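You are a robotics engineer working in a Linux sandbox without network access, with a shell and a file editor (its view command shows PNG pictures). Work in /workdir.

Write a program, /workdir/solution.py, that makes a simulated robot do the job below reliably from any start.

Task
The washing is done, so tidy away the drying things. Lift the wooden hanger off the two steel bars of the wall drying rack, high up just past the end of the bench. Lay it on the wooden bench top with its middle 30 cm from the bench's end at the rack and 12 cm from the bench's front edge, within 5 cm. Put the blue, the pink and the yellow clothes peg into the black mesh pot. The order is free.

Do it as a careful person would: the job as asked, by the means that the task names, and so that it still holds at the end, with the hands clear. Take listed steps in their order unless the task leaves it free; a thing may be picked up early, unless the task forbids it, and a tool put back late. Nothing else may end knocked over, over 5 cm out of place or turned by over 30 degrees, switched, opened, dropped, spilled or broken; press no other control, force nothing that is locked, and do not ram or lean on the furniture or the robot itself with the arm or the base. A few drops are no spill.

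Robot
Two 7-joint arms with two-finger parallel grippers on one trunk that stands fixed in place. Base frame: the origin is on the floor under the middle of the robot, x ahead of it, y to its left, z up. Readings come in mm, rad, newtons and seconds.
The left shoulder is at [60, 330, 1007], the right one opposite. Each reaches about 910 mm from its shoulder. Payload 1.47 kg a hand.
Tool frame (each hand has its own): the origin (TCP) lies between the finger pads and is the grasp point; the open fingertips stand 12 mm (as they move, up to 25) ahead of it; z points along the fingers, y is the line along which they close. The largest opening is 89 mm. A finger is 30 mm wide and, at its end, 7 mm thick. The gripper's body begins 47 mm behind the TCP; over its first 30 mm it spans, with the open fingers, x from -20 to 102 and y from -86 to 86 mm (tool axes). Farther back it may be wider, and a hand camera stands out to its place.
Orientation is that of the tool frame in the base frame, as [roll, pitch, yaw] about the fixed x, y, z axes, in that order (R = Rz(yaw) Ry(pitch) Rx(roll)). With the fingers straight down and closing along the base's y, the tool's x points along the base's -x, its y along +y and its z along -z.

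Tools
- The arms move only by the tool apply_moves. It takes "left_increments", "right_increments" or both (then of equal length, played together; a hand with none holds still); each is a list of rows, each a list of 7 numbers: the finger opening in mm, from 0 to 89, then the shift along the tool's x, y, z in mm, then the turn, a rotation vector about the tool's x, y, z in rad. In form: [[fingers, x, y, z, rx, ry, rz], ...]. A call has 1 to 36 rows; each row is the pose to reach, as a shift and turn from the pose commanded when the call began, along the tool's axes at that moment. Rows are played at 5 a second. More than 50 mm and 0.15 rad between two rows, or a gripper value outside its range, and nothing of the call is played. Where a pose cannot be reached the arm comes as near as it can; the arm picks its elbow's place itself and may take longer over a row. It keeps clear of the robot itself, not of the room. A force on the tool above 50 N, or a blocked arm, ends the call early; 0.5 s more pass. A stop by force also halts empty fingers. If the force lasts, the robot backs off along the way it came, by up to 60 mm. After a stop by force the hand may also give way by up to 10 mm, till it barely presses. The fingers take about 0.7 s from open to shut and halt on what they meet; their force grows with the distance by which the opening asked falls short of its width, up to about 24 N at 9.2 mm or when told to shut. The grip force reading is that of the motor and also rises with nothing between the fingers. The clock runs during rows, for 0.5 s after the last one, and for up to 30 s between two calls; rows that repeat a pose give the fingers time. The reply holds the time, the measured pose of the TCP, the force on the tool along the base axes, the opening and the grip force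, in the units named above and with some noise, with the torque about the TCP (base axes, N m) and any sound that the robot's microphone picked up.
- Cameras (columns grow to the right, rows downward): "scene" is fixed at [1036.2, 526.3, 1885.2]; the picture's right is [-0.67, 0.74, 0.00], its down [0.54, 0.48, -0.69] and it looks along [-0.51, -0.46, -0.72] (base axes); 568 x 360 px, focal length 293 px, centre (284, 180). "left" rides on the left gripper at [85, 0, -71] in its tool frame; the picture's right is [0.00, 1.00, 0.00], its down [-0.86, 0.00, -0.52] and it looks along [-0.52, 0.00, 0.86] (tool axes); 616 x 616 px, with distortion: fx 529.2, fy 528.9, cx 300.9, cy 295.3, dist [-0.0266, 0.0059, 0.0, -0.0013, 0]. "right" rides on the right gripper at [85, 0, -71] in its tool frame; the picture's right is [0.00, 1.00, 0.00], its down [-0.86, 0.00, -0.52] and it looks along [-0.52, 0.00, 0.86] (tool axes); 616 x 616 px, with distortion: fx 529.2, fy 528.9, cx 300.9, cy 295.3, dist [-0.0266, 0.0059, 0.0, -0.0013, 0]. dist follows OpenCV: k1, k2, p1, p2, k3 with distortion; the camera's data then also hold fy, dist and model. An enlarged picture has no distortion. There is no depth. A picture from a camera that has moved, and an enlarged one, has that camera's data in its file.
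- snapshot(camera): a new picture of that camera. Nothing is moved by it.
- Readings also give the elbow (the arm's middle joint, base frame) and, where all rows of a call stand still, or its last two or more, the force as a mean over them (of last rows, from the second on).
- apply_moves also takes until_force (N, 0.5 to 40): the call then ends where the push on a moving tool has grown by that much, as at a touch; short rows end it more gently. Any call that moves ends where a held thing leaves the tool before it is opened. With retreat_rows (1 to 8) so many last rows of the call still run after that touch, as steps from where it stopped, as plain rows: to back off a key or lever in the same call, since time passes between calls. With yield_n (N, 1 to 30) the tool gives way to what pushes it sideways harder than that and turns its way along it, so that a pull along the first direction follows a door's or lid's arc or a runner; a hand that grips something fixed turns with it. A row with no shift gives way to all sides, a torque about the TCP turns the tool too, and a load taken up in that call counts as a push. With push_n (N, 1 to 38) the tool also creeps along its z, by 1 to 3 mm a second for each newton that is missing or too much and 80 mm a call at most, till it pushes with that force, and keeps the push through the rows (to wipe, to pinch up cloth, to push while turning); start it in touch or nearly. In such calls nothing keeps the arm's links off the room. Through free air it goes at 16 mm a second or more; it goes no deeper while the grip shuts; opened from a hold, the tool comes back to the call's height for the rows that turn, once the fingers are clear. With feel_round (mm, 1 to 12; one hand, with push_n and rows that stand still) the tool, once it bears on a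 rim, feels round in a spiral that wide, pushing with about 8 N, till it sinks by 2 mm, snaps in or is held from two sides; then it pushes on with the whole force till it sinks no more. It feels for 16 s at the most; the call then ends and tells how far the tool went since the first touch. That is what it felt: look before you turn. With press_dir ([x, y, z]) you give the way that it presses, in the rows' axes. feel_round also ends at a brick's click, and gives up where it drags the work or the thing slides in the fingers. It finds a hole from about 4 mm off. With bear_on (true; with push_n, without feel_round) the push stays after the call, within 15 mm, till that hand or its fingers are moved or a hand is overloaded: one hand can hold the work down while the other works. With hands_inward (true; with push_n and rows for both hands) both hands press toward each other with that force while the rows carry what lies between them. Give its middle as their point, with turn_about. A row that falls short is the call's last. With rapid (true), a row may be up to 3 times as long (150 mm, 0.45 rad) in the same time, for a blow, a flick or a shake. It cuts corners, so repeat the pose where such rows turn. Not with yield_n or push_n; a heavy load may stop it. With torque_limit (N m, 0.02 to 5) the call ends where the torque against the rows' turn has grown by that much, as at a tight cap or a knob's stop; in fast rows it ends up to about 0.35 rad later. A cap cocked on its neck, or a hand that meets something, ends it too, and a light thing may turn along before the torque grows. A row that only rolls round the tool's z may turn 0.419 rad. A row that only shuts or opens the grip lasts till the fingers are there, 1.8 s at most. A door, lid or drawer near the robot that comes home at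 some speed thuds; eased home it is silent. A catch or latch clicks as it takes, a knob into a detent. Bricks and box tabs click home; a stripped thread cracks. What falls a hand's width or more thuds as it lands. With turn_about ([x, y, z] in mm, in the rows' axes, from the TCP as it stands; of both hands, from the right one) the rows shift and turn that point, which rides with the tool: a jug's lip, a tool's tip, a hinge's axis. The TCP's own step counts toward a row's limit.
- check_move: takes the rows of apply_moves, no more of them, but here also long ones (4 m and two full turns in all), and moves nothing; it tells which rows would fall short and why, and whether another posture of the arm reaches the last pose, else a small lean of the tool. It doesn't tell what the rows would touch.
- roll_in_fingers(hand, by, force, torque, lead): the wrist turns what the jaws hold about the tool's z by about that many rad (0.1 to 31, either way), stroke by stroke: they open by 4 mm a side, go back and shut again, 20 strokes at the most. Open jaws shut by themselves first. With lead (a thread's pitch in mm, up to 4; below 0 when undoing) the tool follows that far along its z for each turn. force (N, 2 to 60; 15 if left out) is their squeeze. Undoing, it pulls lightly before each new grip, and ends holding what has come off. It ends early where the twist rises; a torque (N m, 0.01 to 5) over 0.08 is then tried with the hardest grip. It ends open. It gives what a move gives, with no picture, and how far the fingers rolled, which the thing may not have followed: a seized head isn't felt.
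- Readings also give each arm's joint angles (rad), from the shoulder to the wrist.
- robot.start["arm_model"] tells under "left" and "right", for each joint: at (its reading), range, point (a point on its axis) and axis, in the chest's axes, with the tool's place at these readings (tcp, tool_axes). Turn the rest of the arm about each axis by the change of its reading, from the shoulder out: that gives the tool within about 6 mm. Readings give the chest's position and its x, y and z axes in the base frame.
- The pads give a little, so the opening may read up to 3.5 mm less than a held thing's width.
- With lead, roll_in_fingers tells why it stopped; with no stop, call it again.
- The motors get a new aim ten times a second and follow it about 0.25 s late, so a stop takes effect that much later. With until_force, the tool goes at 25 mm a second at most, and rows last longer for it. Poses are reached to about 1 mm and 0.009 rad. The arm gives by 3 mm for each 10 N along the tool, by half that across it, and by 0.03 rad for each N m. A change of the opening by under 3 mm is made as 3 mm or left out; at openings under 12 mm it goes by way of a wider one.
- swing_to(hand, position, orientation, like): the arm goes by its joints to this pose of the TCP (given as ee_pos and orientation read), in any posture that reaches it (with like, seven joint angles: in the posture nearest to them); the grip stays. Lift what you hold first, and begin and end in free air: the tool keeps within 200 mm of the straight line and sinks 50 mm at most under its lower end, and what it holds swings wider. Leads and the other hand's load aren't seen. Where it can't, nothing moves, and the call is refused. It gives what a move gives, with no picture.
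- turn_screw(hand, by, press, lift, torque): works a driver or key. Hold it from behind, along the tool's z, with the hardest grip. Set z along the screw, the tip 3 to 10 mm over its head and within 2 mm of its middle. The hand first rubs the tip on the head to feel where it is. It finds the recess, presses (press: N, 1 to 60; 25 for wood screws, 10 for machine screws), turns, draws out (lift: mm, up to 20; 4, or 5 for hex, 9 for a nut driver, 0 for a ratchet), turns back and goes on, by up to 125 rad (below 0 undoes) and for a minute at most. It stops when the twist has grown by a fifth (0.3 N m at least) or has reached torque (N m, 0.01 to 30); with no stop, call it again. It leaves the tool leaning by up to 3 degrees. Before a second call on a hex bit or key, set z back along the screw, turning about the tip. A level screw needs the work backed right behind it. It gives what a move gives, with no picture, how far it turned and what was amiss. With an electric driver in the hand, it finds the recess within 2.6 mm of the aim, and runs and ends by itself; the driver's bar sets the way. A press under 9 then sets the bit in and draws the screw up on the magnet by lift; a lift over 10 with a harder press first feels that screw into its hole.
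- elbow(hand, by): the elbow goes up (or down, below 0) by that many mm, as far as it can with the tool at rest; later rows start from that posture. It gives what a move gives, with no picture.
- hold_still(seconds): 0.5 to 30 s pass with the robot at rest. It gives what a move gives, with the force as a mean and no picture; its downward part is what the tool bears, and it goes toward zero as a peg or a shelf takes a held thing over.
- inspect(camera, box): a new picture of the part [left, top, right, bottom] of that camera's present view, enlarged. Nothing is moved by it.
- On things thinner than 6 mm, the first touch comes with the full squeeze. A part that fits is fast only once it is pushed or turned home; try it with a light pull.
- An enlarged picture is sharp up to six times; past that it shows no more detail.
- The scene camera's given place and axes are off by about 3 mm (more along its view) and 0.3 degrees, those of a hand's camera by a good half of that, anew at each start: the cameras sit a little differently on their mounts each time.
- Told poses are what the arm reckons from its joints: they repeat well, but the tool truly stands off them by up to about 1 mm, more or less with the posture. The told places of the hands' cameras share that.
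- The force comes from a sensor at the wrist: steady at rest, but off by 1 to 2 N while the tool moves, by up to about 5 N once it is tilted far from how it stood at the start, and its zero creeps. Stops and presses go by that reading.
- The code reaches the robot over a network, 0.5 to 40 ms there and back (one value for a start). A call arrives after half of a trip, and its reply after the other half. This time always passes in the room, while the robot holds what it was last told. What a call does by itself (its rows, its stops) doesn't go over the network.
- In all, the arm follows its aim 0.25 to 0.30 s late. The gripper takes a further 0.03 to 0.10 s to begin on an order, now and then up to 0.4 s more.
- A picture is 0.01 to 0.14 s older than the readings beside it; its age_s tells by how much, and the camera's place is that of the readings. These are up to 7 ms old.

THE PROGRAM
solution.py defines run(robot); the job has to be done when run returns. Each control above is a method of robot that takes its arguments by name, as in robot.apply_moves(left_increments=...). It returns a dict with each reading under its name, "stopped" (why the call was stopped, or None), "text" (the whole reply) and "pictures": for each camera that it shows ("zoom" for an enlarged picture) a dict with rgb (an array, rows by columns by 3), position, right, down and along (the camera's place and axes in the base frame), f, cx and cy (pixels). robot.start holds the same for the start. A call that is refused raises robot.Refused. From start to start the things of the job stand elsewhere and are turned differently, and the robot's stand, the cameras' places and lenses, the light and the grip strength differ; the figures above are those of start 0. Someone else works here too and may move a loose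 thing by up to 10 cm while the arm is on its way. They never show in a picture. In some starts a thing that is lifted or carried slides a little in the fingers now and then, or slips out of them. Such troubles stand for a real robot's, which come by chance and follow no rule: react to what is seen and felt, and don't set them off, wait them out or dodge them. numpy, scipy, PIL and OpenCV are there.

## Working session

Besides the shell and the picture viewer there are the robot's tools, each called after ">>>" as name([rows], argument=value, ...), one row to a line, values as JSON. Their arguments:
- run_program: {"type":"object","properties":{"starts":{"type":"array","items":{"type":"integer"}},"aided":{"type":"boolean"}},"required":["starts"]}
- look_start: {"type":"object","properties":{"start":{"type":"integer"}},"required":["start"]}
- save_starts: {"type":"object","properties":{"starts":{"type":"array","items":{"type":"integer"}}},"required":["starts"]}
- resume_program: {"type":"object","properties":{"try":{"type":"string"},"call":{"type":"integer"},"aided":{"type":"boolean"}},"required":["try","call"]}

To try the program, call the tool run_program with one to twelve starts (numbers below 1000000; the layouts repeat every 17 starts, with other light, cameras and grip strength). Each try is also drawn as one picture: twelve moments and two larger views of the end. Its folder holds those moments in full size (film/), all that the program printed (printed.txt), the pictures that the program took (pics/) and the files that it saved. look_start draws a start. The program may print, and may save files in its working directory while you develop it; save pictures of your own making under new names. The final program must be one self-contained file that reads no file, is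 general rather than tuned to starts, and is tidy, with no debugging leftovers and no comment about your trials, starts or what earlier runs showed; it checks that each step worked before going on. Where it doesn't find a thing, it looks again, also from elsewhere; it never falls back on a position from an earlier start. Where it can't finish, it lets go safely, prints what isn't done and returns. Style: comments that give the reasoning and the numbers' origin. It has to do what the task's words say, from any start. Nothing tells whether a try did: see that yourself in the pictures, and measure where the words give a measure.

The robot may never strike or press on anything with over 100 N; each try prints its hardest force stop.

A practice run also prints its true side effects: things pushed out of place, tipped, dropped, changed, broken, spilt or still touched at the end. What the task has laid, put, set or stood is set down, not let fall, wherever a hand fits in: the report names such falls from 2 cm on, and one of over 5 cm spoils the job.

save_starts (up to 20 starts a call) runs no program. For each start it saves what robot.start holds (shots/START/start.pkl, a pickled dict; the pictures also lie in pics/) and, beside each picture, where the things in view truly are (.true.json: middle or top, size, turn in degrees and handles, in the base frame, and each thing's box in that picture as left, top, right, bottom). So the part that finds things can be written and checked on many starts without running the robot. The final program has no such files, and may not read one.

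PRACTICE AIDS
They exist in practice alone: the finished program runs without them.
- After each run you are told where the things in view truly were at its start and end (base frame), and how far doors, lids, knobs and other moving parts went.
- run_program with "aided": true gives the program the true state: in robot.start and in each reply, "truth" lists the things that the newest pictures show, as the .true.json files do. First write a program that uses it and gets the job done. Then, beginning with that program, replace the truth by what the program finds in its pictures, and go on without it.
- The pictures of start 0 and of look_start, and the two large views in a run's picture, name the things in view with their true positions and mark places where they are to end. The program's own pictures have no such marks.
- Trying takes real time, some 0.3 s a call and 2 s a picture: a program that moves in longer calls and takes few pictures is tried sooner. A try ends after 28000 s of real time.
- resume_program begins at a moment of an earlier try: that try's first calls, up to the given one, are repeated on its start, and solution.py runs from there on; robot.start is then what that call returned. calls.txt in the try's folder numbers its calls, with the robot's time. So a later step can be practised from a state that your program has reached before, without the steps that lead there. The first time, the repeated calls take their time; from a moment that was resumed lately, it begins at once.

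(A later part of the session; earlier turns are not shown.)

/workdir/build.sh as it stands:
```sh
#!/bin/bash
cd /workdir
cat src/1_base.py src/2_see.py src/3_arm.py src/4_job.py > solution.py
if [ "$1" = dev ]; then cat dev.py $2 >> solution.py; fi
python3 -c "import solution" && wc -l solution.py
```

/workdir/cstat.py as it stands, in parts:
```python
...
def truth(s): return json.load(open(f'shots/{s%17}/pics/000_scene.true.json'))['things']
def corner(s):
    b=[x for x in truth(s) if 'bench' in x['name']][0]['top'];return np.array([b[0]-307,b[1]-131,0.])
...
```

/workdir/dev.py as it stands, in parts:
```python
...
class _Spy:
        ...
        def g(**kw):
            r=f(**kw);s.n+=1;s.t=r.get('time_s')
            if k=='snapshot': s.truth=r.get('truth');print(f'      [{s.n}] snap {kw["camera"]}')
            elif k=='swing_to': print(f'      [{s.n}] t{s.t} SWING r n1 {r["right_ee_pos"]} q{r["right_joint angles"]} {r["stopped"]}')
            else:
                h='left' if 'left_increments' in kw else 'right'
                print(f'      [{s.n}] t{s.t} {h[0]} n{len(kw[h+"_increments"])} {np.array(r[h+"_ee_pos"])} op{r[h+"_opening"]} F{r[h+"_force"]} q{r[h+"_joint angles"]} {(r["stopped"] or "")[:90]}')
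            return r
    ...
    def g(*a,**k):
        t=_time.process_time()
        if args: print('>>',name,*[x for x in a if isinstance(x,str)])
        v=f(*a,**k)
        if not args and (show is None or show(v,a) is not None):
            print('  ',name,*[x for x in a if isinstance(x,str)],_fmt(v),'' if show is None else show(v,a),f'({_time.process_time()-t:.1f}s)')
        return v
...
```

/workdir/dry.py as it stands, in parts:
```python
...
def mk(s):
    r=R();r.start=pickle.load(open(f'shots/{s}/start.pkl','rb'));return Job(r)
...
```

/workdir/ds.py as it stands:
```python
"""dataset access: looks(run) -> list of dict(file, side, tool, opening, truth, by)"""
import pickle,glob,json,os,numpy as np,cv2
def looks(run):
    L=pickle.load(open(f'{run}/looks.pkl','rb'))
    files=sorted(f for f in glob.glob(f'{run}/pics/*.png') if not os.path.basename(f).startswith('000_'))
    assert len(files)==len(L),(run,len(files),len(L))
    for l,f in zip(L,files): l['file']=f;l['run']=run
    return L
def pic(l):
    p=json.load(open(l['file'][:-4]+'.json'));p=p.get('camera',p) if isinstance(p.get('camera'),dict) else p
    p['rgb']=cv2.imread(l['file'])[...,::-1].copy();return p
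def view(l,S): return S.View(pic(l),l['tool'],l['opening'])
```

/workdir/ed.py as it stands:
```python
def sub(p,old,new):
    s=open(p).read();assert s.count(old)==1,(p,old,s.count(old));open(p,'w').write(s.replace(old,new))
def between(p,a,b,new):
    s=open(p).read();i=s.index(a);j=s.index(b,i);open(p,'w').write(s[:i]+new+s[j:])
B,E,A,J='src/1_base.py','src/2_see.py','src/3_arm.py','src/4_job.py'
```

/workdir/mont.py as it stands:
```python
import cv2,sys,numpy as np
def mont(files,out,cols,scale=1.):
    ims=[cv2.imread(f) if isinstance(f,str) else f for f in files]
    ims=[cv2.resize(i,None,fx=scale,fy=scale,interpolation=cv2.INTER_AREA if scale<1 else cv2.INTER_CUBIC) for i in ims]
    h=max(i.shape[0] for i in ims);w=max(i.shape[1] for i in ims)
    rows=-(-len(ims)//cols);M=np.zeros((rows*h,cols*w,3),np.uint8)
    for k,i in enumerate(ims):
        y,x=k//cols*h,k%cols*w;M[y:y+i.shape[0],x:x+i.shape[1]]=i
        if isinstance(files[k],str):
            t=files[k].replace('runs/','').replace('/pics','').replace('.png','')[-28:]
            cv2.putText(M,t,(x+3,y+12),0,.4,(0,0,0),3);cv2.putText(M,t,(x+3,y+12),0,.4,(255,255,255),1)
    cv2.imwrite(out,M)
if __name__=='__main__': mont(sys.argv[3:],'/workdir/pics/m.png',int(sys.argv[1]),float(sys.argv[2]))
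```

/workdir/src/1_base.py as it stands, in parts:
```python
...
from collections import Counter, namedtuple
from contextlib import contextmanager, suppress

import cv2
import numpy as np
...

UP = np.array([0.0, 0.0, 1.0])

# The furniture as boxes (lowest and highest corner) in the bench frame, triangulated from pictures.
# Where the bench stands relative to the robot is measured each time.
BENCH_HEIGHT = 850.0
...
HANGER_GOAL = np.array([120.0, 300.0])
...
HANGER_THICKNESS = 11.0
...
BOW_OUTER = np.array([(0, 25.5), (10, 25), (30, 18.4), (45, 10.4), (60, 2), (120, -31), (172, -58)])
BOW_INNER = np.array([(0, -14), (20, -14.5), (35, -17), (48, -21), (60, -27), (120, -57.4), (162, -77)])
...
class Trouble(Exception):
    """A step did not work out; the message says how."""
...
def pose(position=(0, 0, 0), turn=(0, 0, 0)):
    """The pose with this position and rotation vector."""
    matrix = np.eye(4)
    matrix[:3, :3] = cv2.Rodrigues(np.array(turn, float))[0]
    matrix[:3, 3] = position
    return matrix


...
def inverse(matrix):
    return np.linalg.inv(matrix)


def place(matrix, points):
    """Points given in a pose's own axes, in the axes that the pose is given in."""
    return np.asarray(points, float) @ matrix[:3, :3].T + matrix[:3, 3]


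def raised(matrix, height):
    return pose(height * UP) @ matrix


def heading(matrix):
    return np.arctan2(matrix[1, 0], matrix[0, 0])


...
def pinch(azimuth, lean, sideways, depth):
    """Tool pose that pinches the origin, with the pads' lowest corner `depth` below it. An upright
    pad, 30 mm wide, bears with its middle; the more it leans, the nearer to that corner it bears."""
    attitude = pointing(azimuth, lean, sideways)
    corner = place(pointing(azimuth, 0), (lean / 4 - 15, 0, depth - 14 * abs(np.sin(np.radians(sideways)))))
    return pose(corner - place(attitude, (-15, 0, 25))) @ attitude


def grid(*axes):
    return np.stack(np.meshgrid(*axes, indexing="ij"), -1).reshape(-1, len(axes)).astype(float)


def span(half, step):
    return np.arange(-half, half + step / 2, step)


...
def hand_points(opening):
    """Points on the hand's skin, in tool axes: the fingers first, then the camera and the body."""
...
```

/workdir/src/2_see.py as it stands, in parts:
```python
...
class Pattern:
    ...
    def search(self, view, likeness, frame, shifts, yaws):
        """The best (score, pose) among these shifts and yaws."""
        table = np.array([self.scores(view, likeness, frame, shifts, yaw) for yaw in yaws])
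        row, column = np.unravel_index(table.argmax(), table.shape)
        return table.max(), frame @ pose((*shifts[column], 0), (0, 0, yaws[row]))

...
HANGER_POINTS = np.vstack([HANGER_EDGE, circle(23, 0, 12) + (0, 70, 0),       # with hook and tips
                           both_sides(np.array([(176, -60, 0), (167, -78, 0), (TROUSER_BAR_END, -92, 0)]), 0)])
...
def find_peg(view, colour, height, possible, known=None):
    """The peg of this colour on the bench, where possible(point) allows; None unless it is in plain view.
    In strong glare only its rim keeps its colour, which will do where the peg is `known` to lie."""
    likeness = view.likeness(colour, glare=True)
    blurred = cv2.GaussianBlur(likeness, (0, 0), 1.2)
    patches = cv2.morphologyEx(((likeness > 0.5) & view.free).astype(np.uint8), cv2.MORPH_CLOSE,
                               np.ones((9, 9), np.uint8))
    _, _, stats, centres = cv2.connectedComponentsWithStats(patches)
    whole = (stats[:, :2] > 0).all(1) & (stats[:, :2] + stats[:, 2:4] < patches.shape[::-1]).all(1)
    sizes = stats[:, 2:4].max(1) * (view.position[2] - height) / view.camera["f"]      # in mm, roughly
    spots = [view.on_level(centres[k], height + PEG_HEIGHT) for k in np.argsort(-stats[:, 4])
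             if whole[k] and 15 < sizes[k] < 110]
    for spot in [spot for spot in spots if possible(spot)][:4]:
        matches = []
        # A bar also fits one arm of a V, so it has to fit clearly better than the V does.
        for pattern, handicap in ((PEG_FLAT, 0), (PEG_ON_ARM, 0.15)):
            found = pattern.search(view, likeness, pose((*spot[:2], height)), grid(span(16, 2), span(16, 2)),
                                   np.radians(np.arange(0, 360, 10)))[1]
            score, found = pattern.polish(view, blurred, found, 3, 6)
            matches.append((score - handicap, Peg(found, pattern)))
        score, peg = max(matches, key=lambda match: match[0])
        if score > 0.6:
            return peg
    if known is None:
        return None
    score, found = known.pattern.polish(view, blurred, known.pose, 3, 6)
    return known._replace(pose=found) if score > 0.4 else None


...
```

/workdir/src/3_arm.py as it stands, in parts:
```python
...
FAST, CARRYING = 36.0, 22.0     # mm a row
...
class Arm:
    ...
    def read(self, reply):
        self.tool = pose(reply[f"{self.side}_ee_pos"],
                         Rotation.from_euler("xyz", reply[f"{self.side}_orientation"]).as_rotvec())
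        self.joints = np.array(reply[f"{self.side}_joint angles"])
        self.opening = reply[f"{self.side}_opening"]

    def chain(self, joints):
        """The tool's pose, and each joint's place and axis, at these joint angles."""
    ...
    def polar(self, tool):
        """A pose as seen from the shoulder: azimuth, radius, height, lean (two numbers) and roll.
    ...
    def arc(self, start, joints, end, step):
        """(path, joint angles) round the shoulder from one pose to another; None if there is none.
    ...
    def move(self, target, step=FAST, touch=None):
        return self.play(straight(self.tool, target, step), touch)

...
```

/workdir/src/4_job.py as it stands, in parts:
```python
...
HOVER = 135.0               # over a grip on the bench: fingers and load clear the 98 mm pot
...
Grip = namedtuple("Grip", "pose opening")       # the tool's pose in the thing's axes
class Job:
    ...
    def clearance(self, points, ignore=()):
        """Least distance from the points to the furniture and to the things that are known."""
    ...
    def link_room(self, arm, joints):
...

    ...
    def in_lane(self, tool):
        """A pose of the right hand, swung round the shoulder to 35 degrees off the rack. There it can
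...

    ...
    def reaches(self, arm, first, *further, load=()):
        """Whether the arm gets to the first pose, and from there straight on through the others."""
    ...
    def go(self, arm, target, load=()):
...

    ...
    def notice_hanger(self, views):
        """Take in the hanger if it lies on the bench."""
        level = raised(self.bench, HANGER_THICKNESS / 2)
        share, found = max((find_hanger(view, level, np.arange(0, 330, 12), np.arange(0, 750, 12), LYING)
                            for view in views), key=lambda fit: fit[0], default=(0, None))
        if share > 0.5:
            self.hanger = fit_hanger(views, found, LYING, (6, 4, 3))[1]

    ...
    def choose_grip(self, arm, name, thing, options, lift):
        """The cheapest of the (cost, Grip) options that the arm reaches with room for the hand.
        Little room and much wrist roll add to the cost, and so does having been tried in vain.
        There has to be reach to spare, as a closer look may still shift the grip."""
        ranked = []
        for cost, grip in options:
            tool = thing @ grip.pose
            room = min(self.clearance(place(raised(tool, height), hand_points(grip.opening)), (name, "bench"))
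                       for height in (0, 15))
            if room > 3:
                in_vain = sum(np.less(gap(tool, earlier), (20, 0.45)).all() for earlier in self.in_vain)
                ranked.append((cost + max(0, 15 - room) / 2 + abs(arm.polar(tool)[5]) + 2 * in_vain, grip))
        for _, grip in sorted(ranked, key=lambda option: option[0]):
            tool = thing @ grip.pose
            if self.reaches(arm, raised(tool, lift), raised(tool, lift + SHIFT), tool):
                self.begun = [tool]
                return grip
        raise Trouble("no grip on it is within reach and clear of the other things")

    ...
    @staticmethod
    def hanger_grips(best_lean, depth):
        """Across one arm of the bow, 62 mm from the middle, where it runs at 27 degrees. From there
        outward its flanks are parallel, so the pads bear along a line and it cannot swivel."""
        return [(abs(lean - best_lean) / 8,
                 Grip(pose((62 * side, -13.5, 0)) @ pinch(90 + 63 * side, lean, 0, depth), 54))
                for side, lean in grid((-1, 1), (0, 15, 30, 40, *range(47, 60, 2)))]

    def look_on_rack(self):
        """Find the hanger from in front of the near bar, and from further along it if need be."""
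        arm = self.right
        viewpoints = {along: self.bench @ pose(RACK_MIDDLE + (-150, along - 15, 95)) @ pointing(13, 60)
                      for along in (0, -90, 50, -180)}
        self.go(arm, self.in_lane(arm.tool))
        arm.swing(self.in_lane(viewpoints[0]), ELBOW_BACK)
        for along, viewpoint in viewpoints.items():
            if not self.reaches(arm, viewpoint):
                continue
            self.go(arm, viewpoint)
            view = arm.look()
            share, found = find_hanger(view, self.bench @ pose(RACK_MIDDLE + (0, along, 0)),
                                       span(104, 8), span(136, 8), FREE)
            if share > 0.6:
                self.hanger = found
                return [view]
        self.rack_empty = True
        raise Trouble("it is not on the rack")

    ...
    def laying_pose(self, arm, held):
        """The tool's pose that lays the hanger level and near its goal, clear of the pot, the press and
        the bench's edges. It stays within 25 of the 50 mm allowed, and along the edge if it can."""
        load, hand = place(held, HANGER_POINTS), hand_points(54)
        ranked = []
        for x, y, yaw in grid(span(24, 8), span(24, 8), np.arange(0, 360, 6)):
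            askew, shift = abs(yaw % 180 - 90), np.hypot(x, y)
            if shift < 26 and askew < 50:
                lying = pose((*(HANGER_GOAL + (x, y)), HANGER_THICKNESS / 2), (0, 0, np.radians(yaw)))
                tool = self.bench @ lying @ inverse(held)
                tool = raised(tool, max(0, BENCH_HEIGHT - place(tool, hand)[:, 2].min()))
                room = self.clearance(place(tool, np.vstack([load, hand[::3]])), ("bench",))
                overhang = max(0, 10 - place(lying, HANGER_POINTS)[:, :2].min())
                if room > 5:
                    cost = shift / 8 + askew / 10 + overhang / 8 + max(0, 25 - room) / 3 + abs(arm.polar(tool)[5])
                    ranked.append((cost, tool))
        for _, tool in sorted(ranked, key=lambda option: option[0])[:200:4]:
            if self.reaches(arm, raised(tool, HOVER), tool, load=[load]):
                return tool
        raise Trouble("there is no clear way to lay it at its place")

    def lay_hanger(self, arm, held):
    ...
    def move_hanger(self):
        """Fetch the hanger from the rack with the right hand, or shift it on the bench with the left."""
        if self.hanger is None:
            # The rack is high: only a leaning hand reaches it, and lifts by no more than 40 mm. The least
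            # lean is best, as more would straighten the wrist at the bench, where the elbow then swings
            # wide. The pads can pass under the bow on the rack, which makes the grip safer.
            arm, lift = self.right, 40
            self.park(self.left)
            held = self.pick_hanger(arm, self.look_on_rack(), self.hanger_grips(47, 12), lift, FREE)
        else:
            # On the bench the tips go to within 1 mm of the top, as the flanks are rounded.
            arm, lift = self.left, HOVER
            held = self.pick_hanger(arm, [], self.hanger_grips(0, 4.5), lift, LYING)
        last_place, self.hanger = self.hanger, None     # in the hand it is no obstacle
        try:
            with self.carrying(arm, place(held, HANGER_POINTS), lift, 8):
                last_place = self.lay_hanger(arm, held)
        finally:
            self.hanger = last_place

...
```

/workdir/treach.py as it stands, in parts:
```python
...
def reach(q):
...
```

>>> run_program(starts=[5001,5002,5003,5008,5016,5018,5019,5022])

```text
start 5001: the program ran to its end; ended at 192 s after 98 calls; force stops 0; side effects: none; picture: runs/021_start5001/film.png
truly, at the start (base frame, mm): clothes peg middle [613.0, 29.0, 855.0], turned 111.0 degrees; pen pot middle [781.0, 207.0, 899.0], turned -172.0 degrees; clothes peg middle [556.0, 200.0, 855.0], turned -45.0 degrees; clothes peg middle [511.0, -56.0, 855.0], turned -31.0 degrees; wooden hanger middle [397.0, -345.0, 1444.0], turned -45.0 degrees; folding bench right end top [576.0, 131.0, 850.0], turned -135.0 degrees; press heat dial middle [638.0, -239.0, 920.0], turned to 0.0 degrees (shut 0.0, open 210.0); press plug middle [822.0, -511.0, 1000.0], turned -135.0 degrees; press cord middle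 [795.0, -481.0, 883.0]
truly, at the end (base frame, mm): clothes peg middle [785.0, 204.0, 859.0], turned 173.0 degrees; pen pot middle [781.0, 207.0, 899.0], turned -172.0 degrees; clothes peg middle [780.0, 207.0, 881.0], turned -6.0 degrees; clothes peg middle [776.0, 208.0, 870.0], turned -22.0 degrees; wooden hanger middle [572.0, 123.0, 856.0], turned 27.0 degrees; folding bench right end top [576.0, 131.0, 850.0], turned -135.0 degrees; press heat dial middle [638.0, -239.0, 920.0], turned to 0.0 degrees (shut 0.0, open 210.0); press plug middle [822.0, -511.0, 1000.0], turned -135.0 degrees
truly, parts that move: press heat dial turns from 0 (shut) to 210 (open) degrees: 0 at the start, 0 to 0 on the way, 0 at the end; press head turns from 0 (shut) to 62 (open) degrees: 61.9 at the start, 61.9 to 61.9 on the way, 61.9 at the end; brushes drawer slides from 0 (shut) to 336 (open) mm: 0 at the start, 0 to 0 on the way, 0 at the end
Done: the pegs are in the pot, and the hanger lies 6 mm from its goal.

start 5002: the program ran to its end; ended at 364 s after 167 calls; force stops 0; side effects: none; picture: runs/021_start5002/film.png
truly, at the start (base frame, mm): clothes peg middle [663.0, 318.0, 855.0], turned 68.0 degrees; pen pot middle [735.0, 219.0, 899.0], turned 160.0 degrees; clothes peg middle [540.0, 169.0, 855.0], turned 81.0 degrees; clothes peg middle [596.0, 141.0, 855.0], turned 50.0 degrees; wooden hanger middle [397.0, -345.0, 1444.0], turned -45.0 degrees; folding bench right end top [576.0, 131.0, 850.0], turned -135.0 degrees; press heat dial middle [638.0, -239.0, 920.0], turned to 0.0 degrees (shut 0.0, open 210.0); press plug middle [822.0, -511.0, 1000.0], turned -135.0 degrees; press cord middle [795.0, -481.0, 883.0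]
truly, at the end (base frame, mm): clothes peg middle [745.0, 211.0, 883.0], turned 48.0 degrees; pen pot middle [736.0, 219.0, 899.0], turned 160.0 degrees; clothes peg middle [741.0, 229.0, 859.0], turned 171.0 degrees; clothes peg middle [736.0, 211.0, 865.0], turned 166.0 degrees; wooden hanger middle [391.0, -287.0, 1444.0], turned -33.0 degrees; folding bench right end top [576.0, 131.0, 850.0], turned -135.0 degrees; press heat dial middle [638.0, -239.0, 920.0], turned to 0.0 degrees (shut 0.0, open 210.0); press plug middle [822.0, -511.0, 1000.0], turned -135.0 degrees
truly, parts that move: press heat dial turns from 0 (shut) to 210 (open) degrees: 0 at the start, 0 to 0 on the way, 0 at the end; press head turns from 0 (shut) to 62 (open) degrees: 61.9 at the start, 61.9 to 61.9 on the way, 61.9 at the end; brushes drawer slides from 0 (shut) to 336 (open) mm: 0 at the start, 0 to 0 on the way, 0 at the end
The hanger: it slipped out of the fingers.
The hanger: no grip on it is within reach and clear of the other things.
The hanger: no grip on it is within reach and clear of the other things.
The hanger: no grip on it is within reach and clear of the other things.
The hanger: no grip on it is within reach and clear of the other things.
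The hanger: no grip on it is within reach and clear of the other things.
Not done: the hanger does not lie at its place.

start 5003: the program ran to its end; ended at 201 s after 99 calls; force stops 0; side effects: none; picture: runs/021_start5003/film.png
truly, at the start (base frame, mm): clothes peg middle [587.0, 74.0, 855.0], turned -26.0 degrees; pen pot middle [744.0, 392.0, 899.0], turned 0.0 degrees; clothes peg middle [791.0, 230.0, 855.0], turned -78.0 degrees; clothes peg middle [404.0, 89.0, 855.0], turned -139.0 degrees; wooden hanger middle [432.0, -310.0, 1444.0], turned -45.0 degrees; folding bench right end top [612.0, 166.0, 850.0], turned -135.0 degrees; press heat dial middle [673.0, -204.0, 920.0], turned to 0.0 degrees (shut 0.0, open 210.0)
truly, at the end (base frame, mm): clothes peg middle [744.0, 385.0, 859.0], turned 52.0 degrees; pen pot middle [744.0, 392.0, 899.0], turned 0.0 degrees; clothes peg middle [745.0, 405.0, 875.0], turned -8.0 degrees; clothes peg middle [748.0, 382.0, 870.0], turned 179.0 degrees; wooden hanger middle [605.0, 158.0, 856.0], turned 46.0 degrees; folding bench right end top [612.0, 166.0, 850.0], turned -135.0 degrees; press heat dial middle [673.0, -204.0, 920.0], turned to 0.0 degrees (shut 0.0, open 210.0)
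truly, parts that move: press heat dial turns from 0 (shut) to 210 (open) degrees: 0 at the start, 0 to 0 on the way, 0 at the end; press head turns from 0 (shut) to 62 (open) degrees: 61.9 at the start, 61.9 to 61.9 on the way, 61.9 at the end; softener drawer slides from 0 (shut) to 336 (open) mm: 0 at the start, 0 to 0 on the way, 0 at the end; brushes drawer slides from 0 (shut) to 336 (open) mm: 0 at the start, 0 to 0 on the way, 0 at the end
Done: the pegs are in the pot, and the hanger lies 6 mm from its goal.

start 5008: the program ran to its end; ended at 197 s after 98 calls; force stops 0; side effects: none; picture: runs/021_start5008/film.png
truly, at the start (base frame, mm): clothes peg middle [689.0, 373.0, 855.0], turned -107.0 degrees; pen pot middle [717.0, 229.0, 899.0], turned 125.0 degrees; clothes peg middle [419.0, 74.0, 855.0], turned 179.0 degrees; clothes peg middle [611.0, 211.0, 855.0], turned -57.0 degrees; wooden hanger middle [397.0, -345.0, 1444.0], turned -45.0 degrees; folding bench right end top [576.0, 131.0, 850.0], turned -135.0 degrees; press heat dial middle [638.0, -239.0, 920.0], turned to 0.0 degrees (shut 0.0, open 210.0); press plug middle [822.0, -511.0, 1000.0], turned -135.0 degrees; press cord middle [795.0, -481.0, 883.0]
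truly, at the end (base frame, mm): clothes peg middle [721.0, 233.0, 870.0], turned 167.0 degrees; pen pot middle [717.0, 229.0, 899.0], turned 125.0 degrees; clothes peg middle [723.0, 231.0, 859.0], turned 173.0 degrees; clothes peg middle [716.0, 216.0, 873.0], turned -5.0 degrees; wooden hanger middle [572.0, 125.0, 856.0], turned 23.0 degrees; folding bench right end top [576.0, 131.0, 850.0], turned -135.0 degrees; press heat dial middle [638.0, -239.0, 920.0], turned to 0.0 degrees (shut 0.0, open 210.0); press plug middle [822.0, -511.0, 1000.0], turned -135.0 degrees
truly, parts that move: press heat dial turns from 0 (shut) to 210 (open) degrees: 0 at the start, 0 to 0 on the way, 0 at the end; brushes drawer slides from 0 (shut) to 336 (open) mm: 0 at the start, 0 to 0 on the way, 0 at the end
Done: the pegs are in the pot, and the hanger lies 6 mm from its goal.

start 5016: the program ran to its end; ended at 198 s after 100 calls; force stops 0; side effects: none; picture: runs/021_start5016/film.png
truly, at the start (base frame, mm): clothes peg middle [580.0, 216.0, 855.0], turned -151.0 degrees; pen pot middle [729.0, 325.0, 899.0], turned 146.0 degrees; clothes peg middle [555.0, 128.0, 855.0], turned 33.0 degrees; clothes peg middle [559.0, 33.0, 855.0], turned -106.0 degrees; wooden hanger middle [432.0, -310.0, 1444.0], turned -45.0 degrees; folding bench right end top [612.0, 166.0, 850.0], turned -135.0 degrees; press heat dial middle [673.0, -204.0, 920.0], turned to 0.0 degrees (shut 0.0, open 210.0)
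truly, at the end (base frame, mm): clothes peg middle [731.0, 326.0, 881.0], turned -163.0 degrees; pen pot middle [729.0, 325.0, 899.0], turned 146.0 degrees; clothes peg middle [734.0, 325.0, 859.0], turned -179.0 degrees; clothes peg middle [734.0, 324.0, 870.0], turned 158.0 degrees; wooden hanger middle [601.0, 161.0, 856.0], turned 46.0 degrees; folding bench right end top [612.0, 166.0, 850.0], turned -135.0 degrees; press heat dial middle [673.0, -204.0, 920.0], turned to 0.0 degrees (shut 0.0, open 210.0); press plug middle [857.0, -475.0, 1000.0], turned -135.0 degrees
truly, parts that move: press heat dial turns from 0 (shut) to 210 (open) degrees: 0 at the start, 0 to 0 on the way, 0 at the end; softener drawer slides from 0 (shut) to 336 (open) mm: 0 at the start, 0 to 0 on the way, 0 at the end; press head turns from 0 (shut) to 62 (open) degrees: 61.9 at the start, 61.9 to 61.9 on the way, 61.9 at the end; brushes drawer slides from 0 (shut) to 336 (open) mm: 0 at the start, 0 to 0 on the way, 0 at the end
Done: the pegs are in the pot, and the hanger lies 7 mm from its goal.

start 5018: the program ran to its end; ended at 192 s after 98 calls; force stops 0; side effects: none; picture: runs/021_start5018/film.png
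truly, at the start (base frame, mm): clothes peg middle [613.0, 29.0, 855.0], turned 111.0 degrees; pen pot middle [781.0, 207.0, 899.0], turned -172.0 degrees; clothes peg middle [556.0, 200.0, 855.0], turned -45.0 degrees; clothes peg middle [511.0, -56.0, 855.0], turned -31.0 degrees; wooden hanger middle [397.0, -345.0, 1444.0], turned -45.0 degrees; folding bench right end top [576.0, 131.0, 850.0], turned -135.0 degrees; press heat dial middle [638.0, -239.0, 920.0], turned to 0.0 degrees (shut 0.0, open 210.0); press plug middle [822.0, -511.0, 1000.0], turned -135.0 degrees; press cord middle [795.0, -481.0, 883.0]
truly, at the end (base frame, mm): clothes peg middle [782.0, 209.0, 859.0], turned 139.0 degrees; pen pot middle [781.0, 207.0, 899.0], turned -172.0 degrees; clothes peg middle [780.0, 214.0, 881.0], turned -4.0 degrees; clothes peg middle [778.0, 210.0, 870.0], turned 1.0 degrees; wooden hanger middle [576.0, 125.0, 856.0], turned 20.0 degrees; folding bench right end top [576.0, 131.0, 850.0], turned -135.0 degrees; press heat dial middle [638.0, -239.0, 920.0], turned to 0.0 degrees (shut 0.0, open 210.0); press plug middle [822.0, -511.0, 1000.0], turned -135.0 degrees
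truly, parts that move: press heat dial turns from 0 (shut) to 210 (open) degrees: 0 at the start, 0 to 0 on the way, 0 at the end; press head turns from 0 (shut) to 62 (open) degrees: 61.9 at the start, 61.9 to 61.9 on the way, 61.9 at the end; brushes drawer slides from 0 (shut) to 336 (open) mm: 0 at the start, 0 to 0 on the way, 0 at the end
Done: the pegs are in the pot, and the hanger lies 8 mm from its goal.

start 5019: the program ran to its end; ended at 201 s after 98 calls; force stops 0; side effects: none; picture: runs/021_start5019/film.png
truly, at the start (base frame, mm): clothes peg middle [663.0, 318.0, 855.0], turned 68.0 degrees; pen pot middle [735.0, 219.0, 899.0], turned 160.0 degrees; clothes peg middle [540.0, 169.0, 855.0], turned 81.0 degrees; clothes peg middle [596.0, 141.0, 855.0], turned 50.0 degrees; wooden hanger middle [397.0, -345.0, 1444.0], turned -45.0 degrees; folding bench right end top [576.0, 131.0, 850.0], turned -135.0 degrees; press heat dial middle [638.0, -239.0, 920.0], turned to 0.0 degrees (shut 0.0, open 210.0); press plug middle [822.0, -511.0, 1000.0], turned -135.0 degrees; press cord middle [795.0, -481.0, 883.0]
truly, at the end (base frame, mm): clothes peg middle [733.0, 217.0, 881.0], turned -10.0 degrees; pen pot middle [735.0, 219.0, 899.0], turned 160.0 degrees; clothes peg middle [735.0, 215.0, 859.0], turned 176.0 degrees; clothes peg middle [734.0, 213.0, 870.0], turned 161.0 degrees; wooden hanger middle [577.0, 127.0, 856.0], turned 24.0 degrees; folding bench right end top [576.0, 131.0, 850.0], turned -135.0 degrees; press heat dial middle [638.0, -239.0, 920.0], turned to 0.0 degrees (shut 0.0, open 210.0); press plug middle [822.0, -511.0, 1000.0], turned -135.0 degrees
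truly, parts that move: press heat dial turns from 0 (shut) to 210 (open) degrees: 0 at the start, 0 to 0 on the way, 0 at the end; press head turns from 0 (shut) to 62 (open) degrees: 61.9 at the start, 61.9 to 61.9 on the way, 61.9 at the end; brushes drawer slides from 0 (shut) to 336 (open) mm: 0 at the start, 0 to 0 on the way, 0 at the end
Done: the pegs are in the pot, and the hanger lies 9 mm from its goal.

start 5022: the program ran to its end; ended at 207 s after 102 calls; force stops 0; side effects: none; picture: runs/021_start5022/film.png
truly, at the start (base frame, mm): clothes peg middle [570.0, 24.0, 855.0], turned -53.0 degrees; pen pot middle [754.0, 197.0, 899.0], turned -88.0 degrees; clothes peg middle [605.0, 260.0, 855.0], turned 78.0 degrees; clothes peg middle [407.0, 36.0, 855.0], turned 94.0 degrees; wooden hanger middle [361.0, -381.0, 1444.0], turned -45.0 degrees; folding bench right end top [541.0, 95.0, 850.0], turned -135.0 degrees; press heat dial middle [602.0, -274.0, 920.0], turned to 0.0 degrees (shut 0.0, open 210.0); press cord middle [759.0, -516.0, 883.0]
truly, at the end (base frame, mm): clothes peg middle [753.0, 211.0, 864.0], turned 0.0 degrees; pen pot middle [754.0, 197.0, 899.0], turned -88.0 degrees; clothes peg middle [756.0, 197.0, 874.0], turned -24.0 degrees; clothes peg middle [747.0, 184.0, 864.0], turned 150.0 degrees; wooden hanger middle [534.0, 88.0, 856.0], turned 39.0 degrees; folding bench right end top [541.0, 95.0, 850.0], turned -135.0 degrees; press heat dial middle [602.0, -274.0, 920.0], turned to 0.0 degrees (shut 0.0, open 210.0)
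truly, parts that move: press heat dial turns from 0 (shut) to 210 (open) degrees: 0 at the start, 0 to 0 on the way, 0 at the end; press head turns from 0 (shut) to 62 (open) degrees: 61.9 at the start, 61.9 to 61.9 on the way, 61.9 at the end; brushes drawer slides from 0 (shut) to 336 (open) mm: 0 at the start, 0 to 0 on the way, 0 at the end
Done: the pegs are in the pot, and the hanger lies 6 mm from its goal.
```

```bash
cd /workdir; sed -n '/>> move_hanger/,$p' runs/021_start5002/log.txt | grep -v -E " l n|snap left|find_pot" | head -34 | cut -c1-175; python3 - <<'E'
import ds
from mont import mont
L=[l for l in ds.looks('runs/021_start5002') if l['side']=='right']
print([(l['n'],l['by'][0]) for l in L])
mont([l['file'] for l in L[:4]],'pics/m.png',4,0.6)
E
python3 tlay.py runs/021 2>&1 | cut -c1-150
```

```text
>> move_hanger
      [71] t144.5 r n14 [ 218.1    4.5 1044.5] op88.8 F[-0.2, -0.1, 0.0] q[0.229, -0.518, 0.714, 2.168, 0.337, 1.395, -0.319] 
      [72] t147.0 SWING r n1 [158.0, -121.3, 1540.2] q[0.337, -0.583, 0.525, 0.984, -0.286, 1.768, 0.459] None
      [73] t149.8 r n11 [ 281.3 -260.9 1539.3] op88.8 F[0.2, -0.6, 0.0] q[-0.159, -0.469, 0.578, 0.958, -0.602, 1.859, 0.611] 
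      [74] snap right
   fit_hanger (1.00, [ 399.4 -343.5 1442.5] rot[-11.9   1.3 -45.1])  (0.0s)
   find_hanger (1.00, [ 399.4 -343.5 1442.5] rot[-11.9   1.3 -45.1])  (0.2s)
   choose_grip hanger ([-72.9 -19.1  15.4] rot[180. -51.  27.], 54)  (0.1s)
      [75] t152.1 r n7 [ 336.3 -303.2 1503.4] op54.0 F[-0.4, -0.5, 0.2] q[-0.073, -0.297, 0.408, 0.841, -0.476, 1.953, 0.262] 
      [76] snap right
   fit_hanger (1.00, [ 398.8 -343.5 1441.7] rot[-10.6   0.9 -45.1])  (0.0s)
   find_hanger (1.00, [ 398.8 -343.5 1441.7] rot[-10.6   0.9 -45.1])  (0.1s)
   fit_hanger (1.00, [ 398.5 -343.  1442.6] rot[-10.4   0.6 -44.9])  (0.0s)
      [77] t153.9 r n3 [ 336.1 -303.3 1486.8] op54.0 F[-0.2, -0.4, -0.1] q[-0.019, -0.433, 0.297, 1.08, -0.407, 1.82, 0.293] 
      [78] t155.8 r n3 [ 336.3 -302.8 1461.7] op54.0 F[0.0, -0.5, 0.1] q[0.014, -0.536, 0.255, 1.276, -0.382, 1.731, 0.323] 
      [79] t157.8 r n5 [ 336.4 -302.9 1462. ] op29.6 F[0.3, -0.6, 0.8] q[0.012, -0.536, 0.255, 1.276, -0.382, 1.731, 0.323] 
      [80] t159.9 r n8 [ 335.9 -302.8 1501.3] op29.6 F[-0.1, -0.5, -0.7] q[-0.052, -0.354, 0.351, 0.932, -0.433, 1.89, 0.276] 
      [81] snap right
   fit_hanger (1.00, [ 398.7 -340.6 1481.2] rot[-10.3   0.6 -45.2])  (0.0s)
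   hanger_in_hand [33.7 13.9 66.7] rot[150.6 -43.7  39.4]  (0.1s)
   laying_pose [513.   73.3 875.5] rot[179.8 -51.   54.4]  (0.8s)
      [82] t162.5 r n24 [ 306.3 -201.  1500.7] op0.0 F[0.3, -0.4, -0.4] q[0.091, -0.403, 0.401, 0.96, -0.276, 1.841, 0.202] stopped in row 5 (right hand): the held thing left 
The hanger: it slipped out of the fingers.
>> survey
      [83] t168.1 r n24 [ 329.5  -77.2 1044.9] op0.0 F[-0.1, -0.2, -0.3] q[0.394, -0.394, 0.297, 2.189, 0.119, 1.332, -0.115] 
      [84] t170.6 r n10 [ 429.5 -329.6 1046. ] op0.0 F[0.1, -0.3, -0.1] q[0.037, -0.37, -0.03, 2.182, -0.012, 1.333, 0.016] 
   find_hanger (0.00, [ 490.6 -223.4  855.5] rot[  0.   0. 165.])  (0.2s)
   find_hanger (0.00, [779.1  48.1 855.5] rot[ 0.  0. 55.])  (0.3s)
   find_hanger (0.00, [ 558.5 -172.5  855.5] rot[ 0.  0. 65.])  (0.3s)
   find_hanger (0.00, [821.5  90.5 855.5] rot[ 0.  0. 25.])  (0.3s)
>> move_hanger
      [94] t192.6 r n14 [ 217.5    4.4 1045. ] op0.0 F[0.1, -0.4, 0.0] q[0.572, -0.419, 0.461, 2.178, 0.185, 1.351, -0.169] 
      [95] t194.7 SWING r n1 [159.0, -121.5, 1540.3] q[0.339, -0.585, 0.522, 0.99, -0.284, 1.763, 0.459] None
      [96] t197.5 r n11 [ 279.9 -261.1 1539.4] op0.0 F[0.2, -0.3, 0.0] q[-0.162, -0.475, 0.579, 0.963, -0.604, 1.857, 0.609] 
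[(74, 'look_on_rack'), (76, 'pick_hanger'), (81, 'hanger_in_hand'), (97, 'look_on_rack'), (112, 'look_on_rack'), (127, 'look_on_rack'), (142, 'look_on_rack'), (157, 'look_on_rack')]
021  3 53 real [ 1.1  0.4 -0.4  2.1  2.6  0.3 -2.8] pred [ 1.6  0.5 -0.8  0.4] elbow off 58 towel 331 room 56
021  5 55 real [ 0.5  0.5  0.1  2.   2.1  0.6 -2.7] pred [ 0.8  0.5 -0.2  0.7] elbow off 36 towel 247 room 35
021 10 49 real [ 1.1  0.4 -0.3  2.   2.4  0.2 -2.4] pred [ 1.2  0.4 -0.5  0.3] elbow off 13 towel 329 room 61
021  1 53 real [ 0.5  0.5  0.2  1.9  1.5  0.4 -2. ] pred [0.5 0.5 0.2 0.4] elbow off 1 towel 253 room 66
021  3 53 real [ 1.3  0.4 -0.5  2.   2.5  0.2 -2.4] pred [ 1.2  0.4 -0.4  0.2] elbow off 10 towel 338 room 62
021  4 51 real [ 0.9  0.4 -0.1  2.   2.3  0.2 -2.3] pred [ 0.8  0.4 -0.1  0.2] elbow off 7 towel 320 room 64
021  7 49 real [ 1.2  0.2 -0.5  2.3  1.8  0.5 -2.1] pred [ 1.1  0.2 -0.5  0.5] elbow off 4 towel 325 room 71
```

View /workdir/pics/m.png

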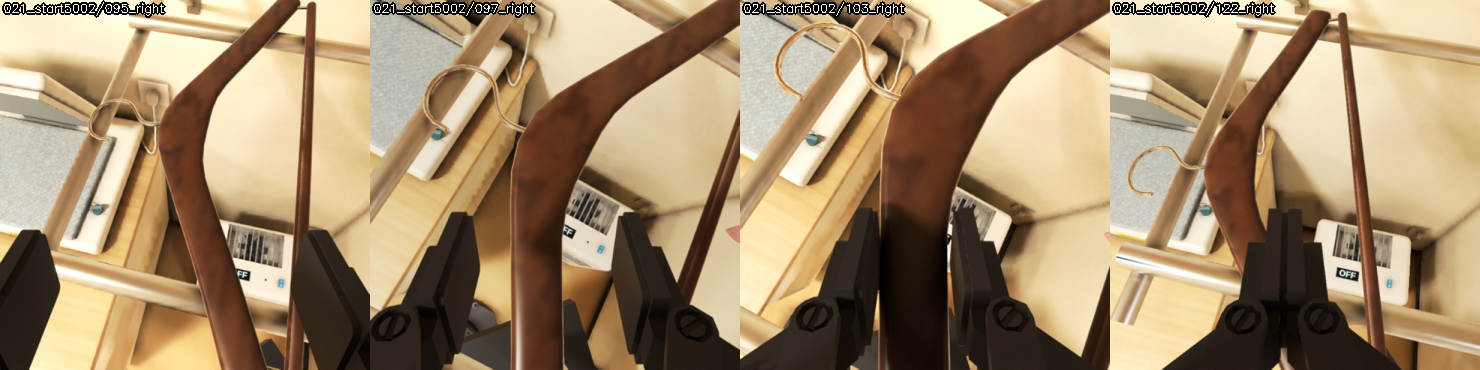

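```bash
cd /workdir && ./build.sh && sed -n '/\[96\]/,/>> survey/p' runs/021_start5002/log.txt | cut -c1-120 | tail -5; cat > tmc2.py <<'E'
import re,sys
ARGS=sys.argv[1:];sys.argv=sys.argv[:1]
exec(open('dry.py').read().split("if __name__")[0])
from multiprocessing import Pool
cv2.setNumThreads(1)
LOG={int(f.split('start')[1].split('/')[0])%17:f for f in sorted(glob.glob('runs/01[256]_start*/log.txt')+glob.glob('runs/020_start*/log.txt'))}
def trial(c):
    s,d,a,yaw=c;t0=time.time()
    j=mk(s);T=truth(s);Rt=j.right
    j.bench=pose(corner(s)+850*UP+(3,-3,0),(0,0,-np.pi/4))
    j.pot=pose([t for t in T if t['name']=='pen pot'][0]['centre'][:2]+[850])
    Rt.joints=np.array(eval(re.search(r'SWING.*\n.* q(\[.*?\])',open(LOG[s]).read().split('>> move_hanger')[1])[1]));Rt.tool=Rt.chain(Rt.joints)[0]
    H=j.hanger=pose(corner(s)+850*UP,(0,0,-np.pi/4))@pose((d,a,594),(0,0,np.radians(yaw)))@pose(turn=(np.radians(-9.7 if a<-135 else -3),0,0))
    try: g=j.choose_grip(Rt,'hanger',H,j.hanger_grips(47,12),40)
    except Trouble: return '   NONE   '
    t=H@g.pose;Rt.asked=54;j.go(Rt,raised(t,40));Rt.move(t);Rt.asked=0;Rt.move(raised(t,40));j.hanger=None
    held=inverse(g.pose);lean=np.degrees(np.arccos(-g.pose[2,2]));c=place(g.pose,(-15,0,25))
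    try: j.laying_pose(Rt,held);ok=' '
    except Trouble: ok='!'
    return f'{c[0]:4.0f}/{-c[2]:2.0f}/{lean:2.0f}{ok}'[-10:]
if __name__=='__main__':
    P=Pool(2);D=(289,305,320,335,355,378)
    for s in map(int,ARGS[0].split(',')):
        for a,yaw in eval(ARGS[1]):
            print(f'{s:2d} a{a:4d} y{yaw:3d}','|'.join(P.map(trial,[(s,d,a,yaw) for d in D],1)),flush=True)
E
time python3 tmc2.py 4,6,5 "((-117,12),(-153,0),(-250,0),(-200,-15))"
```

```text
1216 solution.py
      [97] snap right
   fit_hanger (1.00, [ 394.  -284.7 1443.5] rot[-12.7   3.  -33.5])  (0.0s)
   find_hanger (1.00, [ 394.  -284.7 1443.5] rot[-12.7   3.  -33.5])  (0.2s)
The hanger: no grip on it is within reach and clear of the other things.
>> survey
 4 a-117 y 12    NONE   |   NONE   |-65/12/47 |-65/12/47 |-65/12/47 |-65/12/47 
 4 a-153 y  0    NONE   |   NONE   |-64/12/49 |-64/12/49 |-64/12/49 |-64/12/49 
 4 a-250 y  0    NONE   |   NONE   |-65/12/47 |-65/12/47 |-65/12/47 |-65/12/47 
 4 a-200 y-15    NONE   |   NONE   |-64/12/51 |-64/12/51 |-64/12/51 |-64/12/51 
 6 a-117 y 12    NONE   |   NONE   |-65/12/47 |-65/12/47 |-65/12/47 |-65/12/47 
 6 a-153 y  0    NONE   |   NONE   |-65/12/47 |-65/12/47 |-65/12/47 |-65/12/47 
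 6 a-250 y  0    NONE   |   NONE   |-65/12/47 |-65/12/47 |-65/12/47 |-65/12/47 
 6 a-200 y-15    NONE   |   NONE   |-64/12/49 |-64/12/49 |-64/12/49 |-64/12/49 
 5 a-117 y 12    NONE   |   NONE   |-65/12/47 |-65/12/47 |-65/12/47 |-65/12/47 
 5 a-153 y  0    NONE   |   NONE   |   NONE   |-64/12/51 |-64/12/51 |-64/12/51 
 5 a-250 y  0    NONE   |   NONE   |-65/12/47 |-65/12/47 |-65/12/47 |-65/12/47 
 5 a-200 y-15    NONE   |   NONE   |-63/12/55 |-63/12/55 |-64/12/53 |-64/12/53 
real	0m26.691s
user	0m49.770s
sys	0m0.144s
```

```bash
cd /workdir && python3 - <<'E'
from ed import *
between(J, "    def hanger_grips(best_lean, depth):", "    def look_on_rack", '''    def hanger_grips(best_lean, depths):
        """Across one arm of the bow, which runs at 27 degrees. From 50 mm off the middle outward its
        flanks are parallel, so the pads bear along a line and it cannot swivel. The first spot and
        depth hold best; the others, opened less, are for when a bar of the rack is in the way."""
        spots = ((62, 54, 0), (54, 46, 5), (80, 46, 5), (100, 46, 6), (112, 44, 7), (124, 42, 8))   # x, opening, cost
        options = []
        for (x, opening, cost), depth, side in itertools.product(spots, depths, (-1, 1)):
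            y = np.mean([np.interp(x, *edge.T) for edge in (BOW_OUTER, BOW_INNER)])
            options += [(cost + depths[0] - depth + abs(lean - best_lean) / 8,
                         Grip(pose((x * side, y, 0)) @ pinch(90 + 63 * side, lean, 0, depth), opening))
                        for lean in (0, 15, 30, 40, *range(47, 60, 2))]
        return options

''')
sub(J, "self.hanger_grips(47, 12)", "self.hanger_grips(47, (12, 7))")
sub(J, "self.hanger_grips(0, 4.5)", "self.hanger_grips(0, (4.5,))")
sub(J, '''        self.go(arm, self.in_lane(arm.tool))
''', '''        arm.asked = 89.0                        # shut fingers would hide the near half of it
        self.go(arm, self.in_lane(arm.tool))
''')
E
./build.sh; sed -i 's/hanger_grips(47,12)/hanger_grips(47,(12,7))/' tmc2.py tmc.py dry.py; sed -i 's/D=(289,305,320,335,355,378)/D=(280,289,297,305,313,322,335,378)/; s/{c\[0\]:4.0f}\/{-c\[2\]:2.0f}\/{lean:2.0f}{ok}.\[-10:\]/{-c[0]:3.0f}\/{-c[2]:2.0f}\/{lean:2.0f}{ok}'"'"'/' tmc2.py; time python3 tmc2.py 4,6,5 "((-117,12),(-153,0),(-250,0),(-200,-15),(-80,25))"
```

```text
1223 solution.py
 4 a-117 y 12 127/12/47 |127/12/47 |127/12/47 |103/ 7/47 | 57/12/47 | 65/12/47 | 65/12/47 | 65/12/47 
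 4 a-153 y  0 114/12/53 |114/12/53 |126/12/53 |126/12/53 | 56/12/49 | 64/12/49 | 64/12/49 | 64/12/49 
 4 a-250 y  0 114/12/51 |114/12/51 |126/12/51 |126/12/51 | 57/12/47 | 65/12/47 | 65/12/47 | 65/12/47 
 4 a-200 y-15 101/12/55!|101/12/55!|113/12/55!|113/12/55!|125/12/55!| 64/12/51 | 64/12/51 | 64/12/51 
 4 a -80 y 25  80/12/59 |103/12/47 |115/12/47 |127/12/47 | 57/12/47 | 65/12/47 | 65/12/47 | 65/12/47 
 6 a-117 y 12 127/12/47 |127/12/47 |127/12/47 |103/ 7/47 | 57/12/47 | 65/12/47 | 65/12/47 | 65/12/47 
 6 a-153 y  0 114/12/51 |114/12/51 |126/12/51 |126/12/51 | 57/12/47 | 65/12/47 | 65/12/47 | 65/12/47 
 6 a-250 y  0 114/12/51 |114/12/51 |126/12/51 |126/12/51 | 57/12/47 | 65/12/47 | 65/12/47 | 65/12/47 
 6 a-200 y-15 102/12/53!|102/12/53!|114/12/53!|114/12/53!| 56/12/49 | 64/12/49 | 64/12/49 | 64/12/49 
 6 a -80 y 25  80/12/59 |103/12/47 |115/12/47 |127/12/47 | 57/12/47 | 65/12/47 | 65/12/47 | 65/12/47 
 5 a-117 y 12 127/12/47 |127/12/47 |127/12/47 |103/ 7/47 | 57/12/47 | 65/12/47 | 65/12/47 | 65/12/47 
 5 a-153 y  0 113/12/55 |113/12/55 |125/12/55 |125/12/55 |126/12/53 | 56/12/51 | 64/12/51 | 64/12/51 
 5 a-250 y  0 114/12/51!|114/12/51 |126/12/51 |126/12/51 | 57/12/47 | 65/12/47 | 65/12/47 | 65/12/47 
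 5 a-200 y-15 100/12/59!|101/12/57!|112/12/59!|113/12/57!|124/12/59!| 63/12/55 | 63/12/55 | 64/12/53 
 5 a -80 y 25  80/12/59 |103/12/47 |115/12/47 |127/12/47 | 57/12/47 | 65/12/47 | 64/12/49 | 64/12/51 
real	3m0.379s
user	5m38.650s
sys	0m0.259s
```

```bash
cd /workdir && python3 - <<'E'
from ed import *
between(J, "        load, hand = place(held, HANGER_POINTS), hand_points(54)", '        raise Trouble("there is no clear way to lay', '''        load, hand = place(held, HANGER_POINTS), hand_points(54)
        shifts = [shift for shift in grid(span(24, 8), span(24, 8)) if np.linalg.norm(shift) < 26]

        def option(shift, yaw):
            lying = pose((*(HANGER_GOAL + shift), HANGER_THICKNESS / 2), (0, 0, np.radians(yaw)))
            tool = self.bench @ lying @ inverse(held)
            tool = raised(tool, max(0, BENCH_HEIGHT - place(tool, hand)[:, 2].min()))
            room = self.clearance(place(tool, np.vstack([load, hand[::3]])), ("bench",))
            overhang = max(0, 10 - place(lying, HANGER_POINTS)[:, :2].min())
            cost = (np.linalg.norm(shift) / 8 + abs(yaw % 180 - 90) / 10 + overhang / 8 + max(0, 25 - room) / 3
                    + abs(arm.polar(tool)[5]))
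            return cost if room > 5 else np.inf, tool

        options = [min((option(shift, yaw) for shift in shifts), key=FIRST) for yaw in range(0, 360, 6)]
        for cost, tool in sorted(options, key=FIRST):
            if cost < np.inf and self.reaches(arm, raised(tool, HOVER), tool, load=[load]):
                return tool
''')
sub(J, "key=lambda option: option[0])", "key=FIRST)")
sub(J, "key=lambda fit: fit[0], default", "key=FIRST, default")
sub(E, "key=lambda match: match[0])", "key=FIRST)")
sub(B, "from contextlib import contextmanager, suppress\n", "from contextlib import contextmanager, suppress\nfrom operator import itemgetter\n")
sub(B, "UP = np.array([0.0, 0.0, 1.0])\n", "UP = np.array([0.0, 0.0, 1.0])\nFIRST = itemgetter(0)       # ranks (score, thing) pairs\n")
E
./build.sh; python3 - <<'E'
s=open('/workdir/tmc2.py').read()
s=s.replace("try: j.laying_pose(Rt,held);ok=' '","try: lp=j.laying_pose(Rt,held);ok=f' y{np.degrees(heading(inverse(j.bench)@lp@held)):<3.0f}'").replace("D=(280,289,297,305,313,322,335,378)","D=(280,289,297,305,313,335)")
open('/workdir/tmc2.py','w').write(s)
E
time python3 tmc2.py 4,6,5,3 "((-117,12),(-250,0),(-200,-15))"
```

```text
1226 solution.py
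 4 a-117 y 12 127/12/47 y72 |127/12/47 y72 |127/12/47 y72 |103/ 7/47 y72 | 57/12/47 y72 | 65/12/47 y72 
 4 a-250 y  0 114/12/51 y72 |114/12/51 y72 |126/12/51 y72 |126/12/51 y72 | 57/12/47 y72 | 65/12/47 y72 
 4 a-200 y-15 101/12/55!|101/12/55!|113/12/55!|113/12/55!|125/12/55!| 64/12/51 y72 
 6 a-117 y 12 127/12/47 y90 |127/12/47 y90 |127/12/47 y90 |103/ 7/47 y90 | 57/12/47 y90 | 65/12/47 y90 
 6 a-250 y  0 114/12/51 y90 |114/12/51 y90 |126/12/51 y90 |126/12/51 y90 | 57/12/47 y90 | 65/12/47 y90 
 6 a-200 y-15 102/12/53!|102/12/53!|114/12/53!|114/12/53!| 56/12/49 y90 | 64/12/49 y90 
 5 a-117 y 12 127/12/47 y90 |127/12/47 y90 |127/12/47 y90 |103/ 7/47 y90 | 57/12/47 y90 | 65/12/47 y90 
 5 a-250 y  0 114/12/51!|114/12/51 y66 |126/12/51!|126/12/51 y90 | 57/12/47 y90 | 65/12/47 y90 
 5 a-200 y-15 100/12/59!|101/12/57!|112/12/59!|113/12/57!|124/12/59!| 63/12/55 y90 
 3 a-117 y 12 127/12/47 y66 |127/12/47 y66 |127/12/47 y66 |103/ 7/47 y66 | 57/12/47 y66 | 65/12/47 y66 
 3 a-250 y  0 114/12/51 y66 |114/12/51 y66 |126/12/51 y66 |126/12/51 y66 | 57/12/47 y66 | 65/12/47 y66 
 3 a-200 y-15 101/12/55!|101/12/55!|113/12/55!|113/12/55!|125/12/55!| 64/12/51 y66 
real	2m22.620s
user	4m20.573s
sys	0m0.219s
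```

```bash
cd /workdir && cat > tmc3.py <<'E'
exec(open('tmc2.py').read().split("if __name__=='__main__'")[0].replace("    try: lp=","    return j,Rt,held\n    try: lp="))
for c in ((4,289,-200,-15),(6,289,-200,-15),(5,280,-250,0)):
    j,a,held=trial(c);load=[place(held,HANGER_POINTS)]
    lp=j.bench@pose((120,300,10),(0,0,np.radians(78)))@inverse(held);target=raised(lp,HOVER)
    print(c,'polar',a.polar(a.tool),a.polar(target),'reach',reach(a),'lane',a.polar(j.in_lane(a.tool))[0],'room',round(j.room(a,a.tool,a.joints,load)))
    leave,enter=j.in_lane(a.tool),j.in_lane(target)
    for stops in ([target],[leave,target],[leave,enter,target]):
        path,post=[a.tool],[a.joints];o=''
        for st in stops:
            leg=a.arc(path[-1],post[-1],st,FAST)
            if leg is None: o+=' NONE';break
            path,post=path+leg[0],post+leg[1];o+=f' [hand {min(j.clearance(place(t,np.vstack([hand_points(30),*load]))) for t in leg[0]):.0f} links {min(j.link_room(a,q) for q in leg[1]):.0f}]'
        print('   ',o)
E
python3 tmc3.py
```

```text
(4, 289, -200, -15) polar [   0.33  194.46 1505.09   -0.76   -0.47   -0.83] [   0.69  565.95 1009.63    0.34   -0.9     0.36] reach 631 lane 1.1262028758547649 room 40
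     [hand -6 links 1]
     [hand 25 links 154] [hand -7 links 24]
     [hand 25 links 154] [hand -3 links 51] [hand 47 links 25]
(6, 289, -200, -15) polar [   0.17  152.07 1505.45   -0.66   -0.55   -0.68] [   0.68  516.7  1010.02    0.33   -0.86    0.37] reach 630 lane 1.0766242535495356 room 40
     [hand -7 links -5]
     [hand 27 links 150] [hand -6 links 30]
     [hand 27 links 150] [hand 6 links 31] [hand 68 links 34]
(5, 280, -250, 0) polar [   0.31  156.67 1506.84   -0.56   -0.6    -0.55] [   0.69  604.41 1010.39    0.31   -0.83    0.36] reach 633 lane 1.1591942399198534 room 39
     [hand -7 links 16]
     [hand 25 links 140] [hand -3 links 57]
     [hand 25 links 140] [hand 8 links 79] [hand 71 links 82]
```

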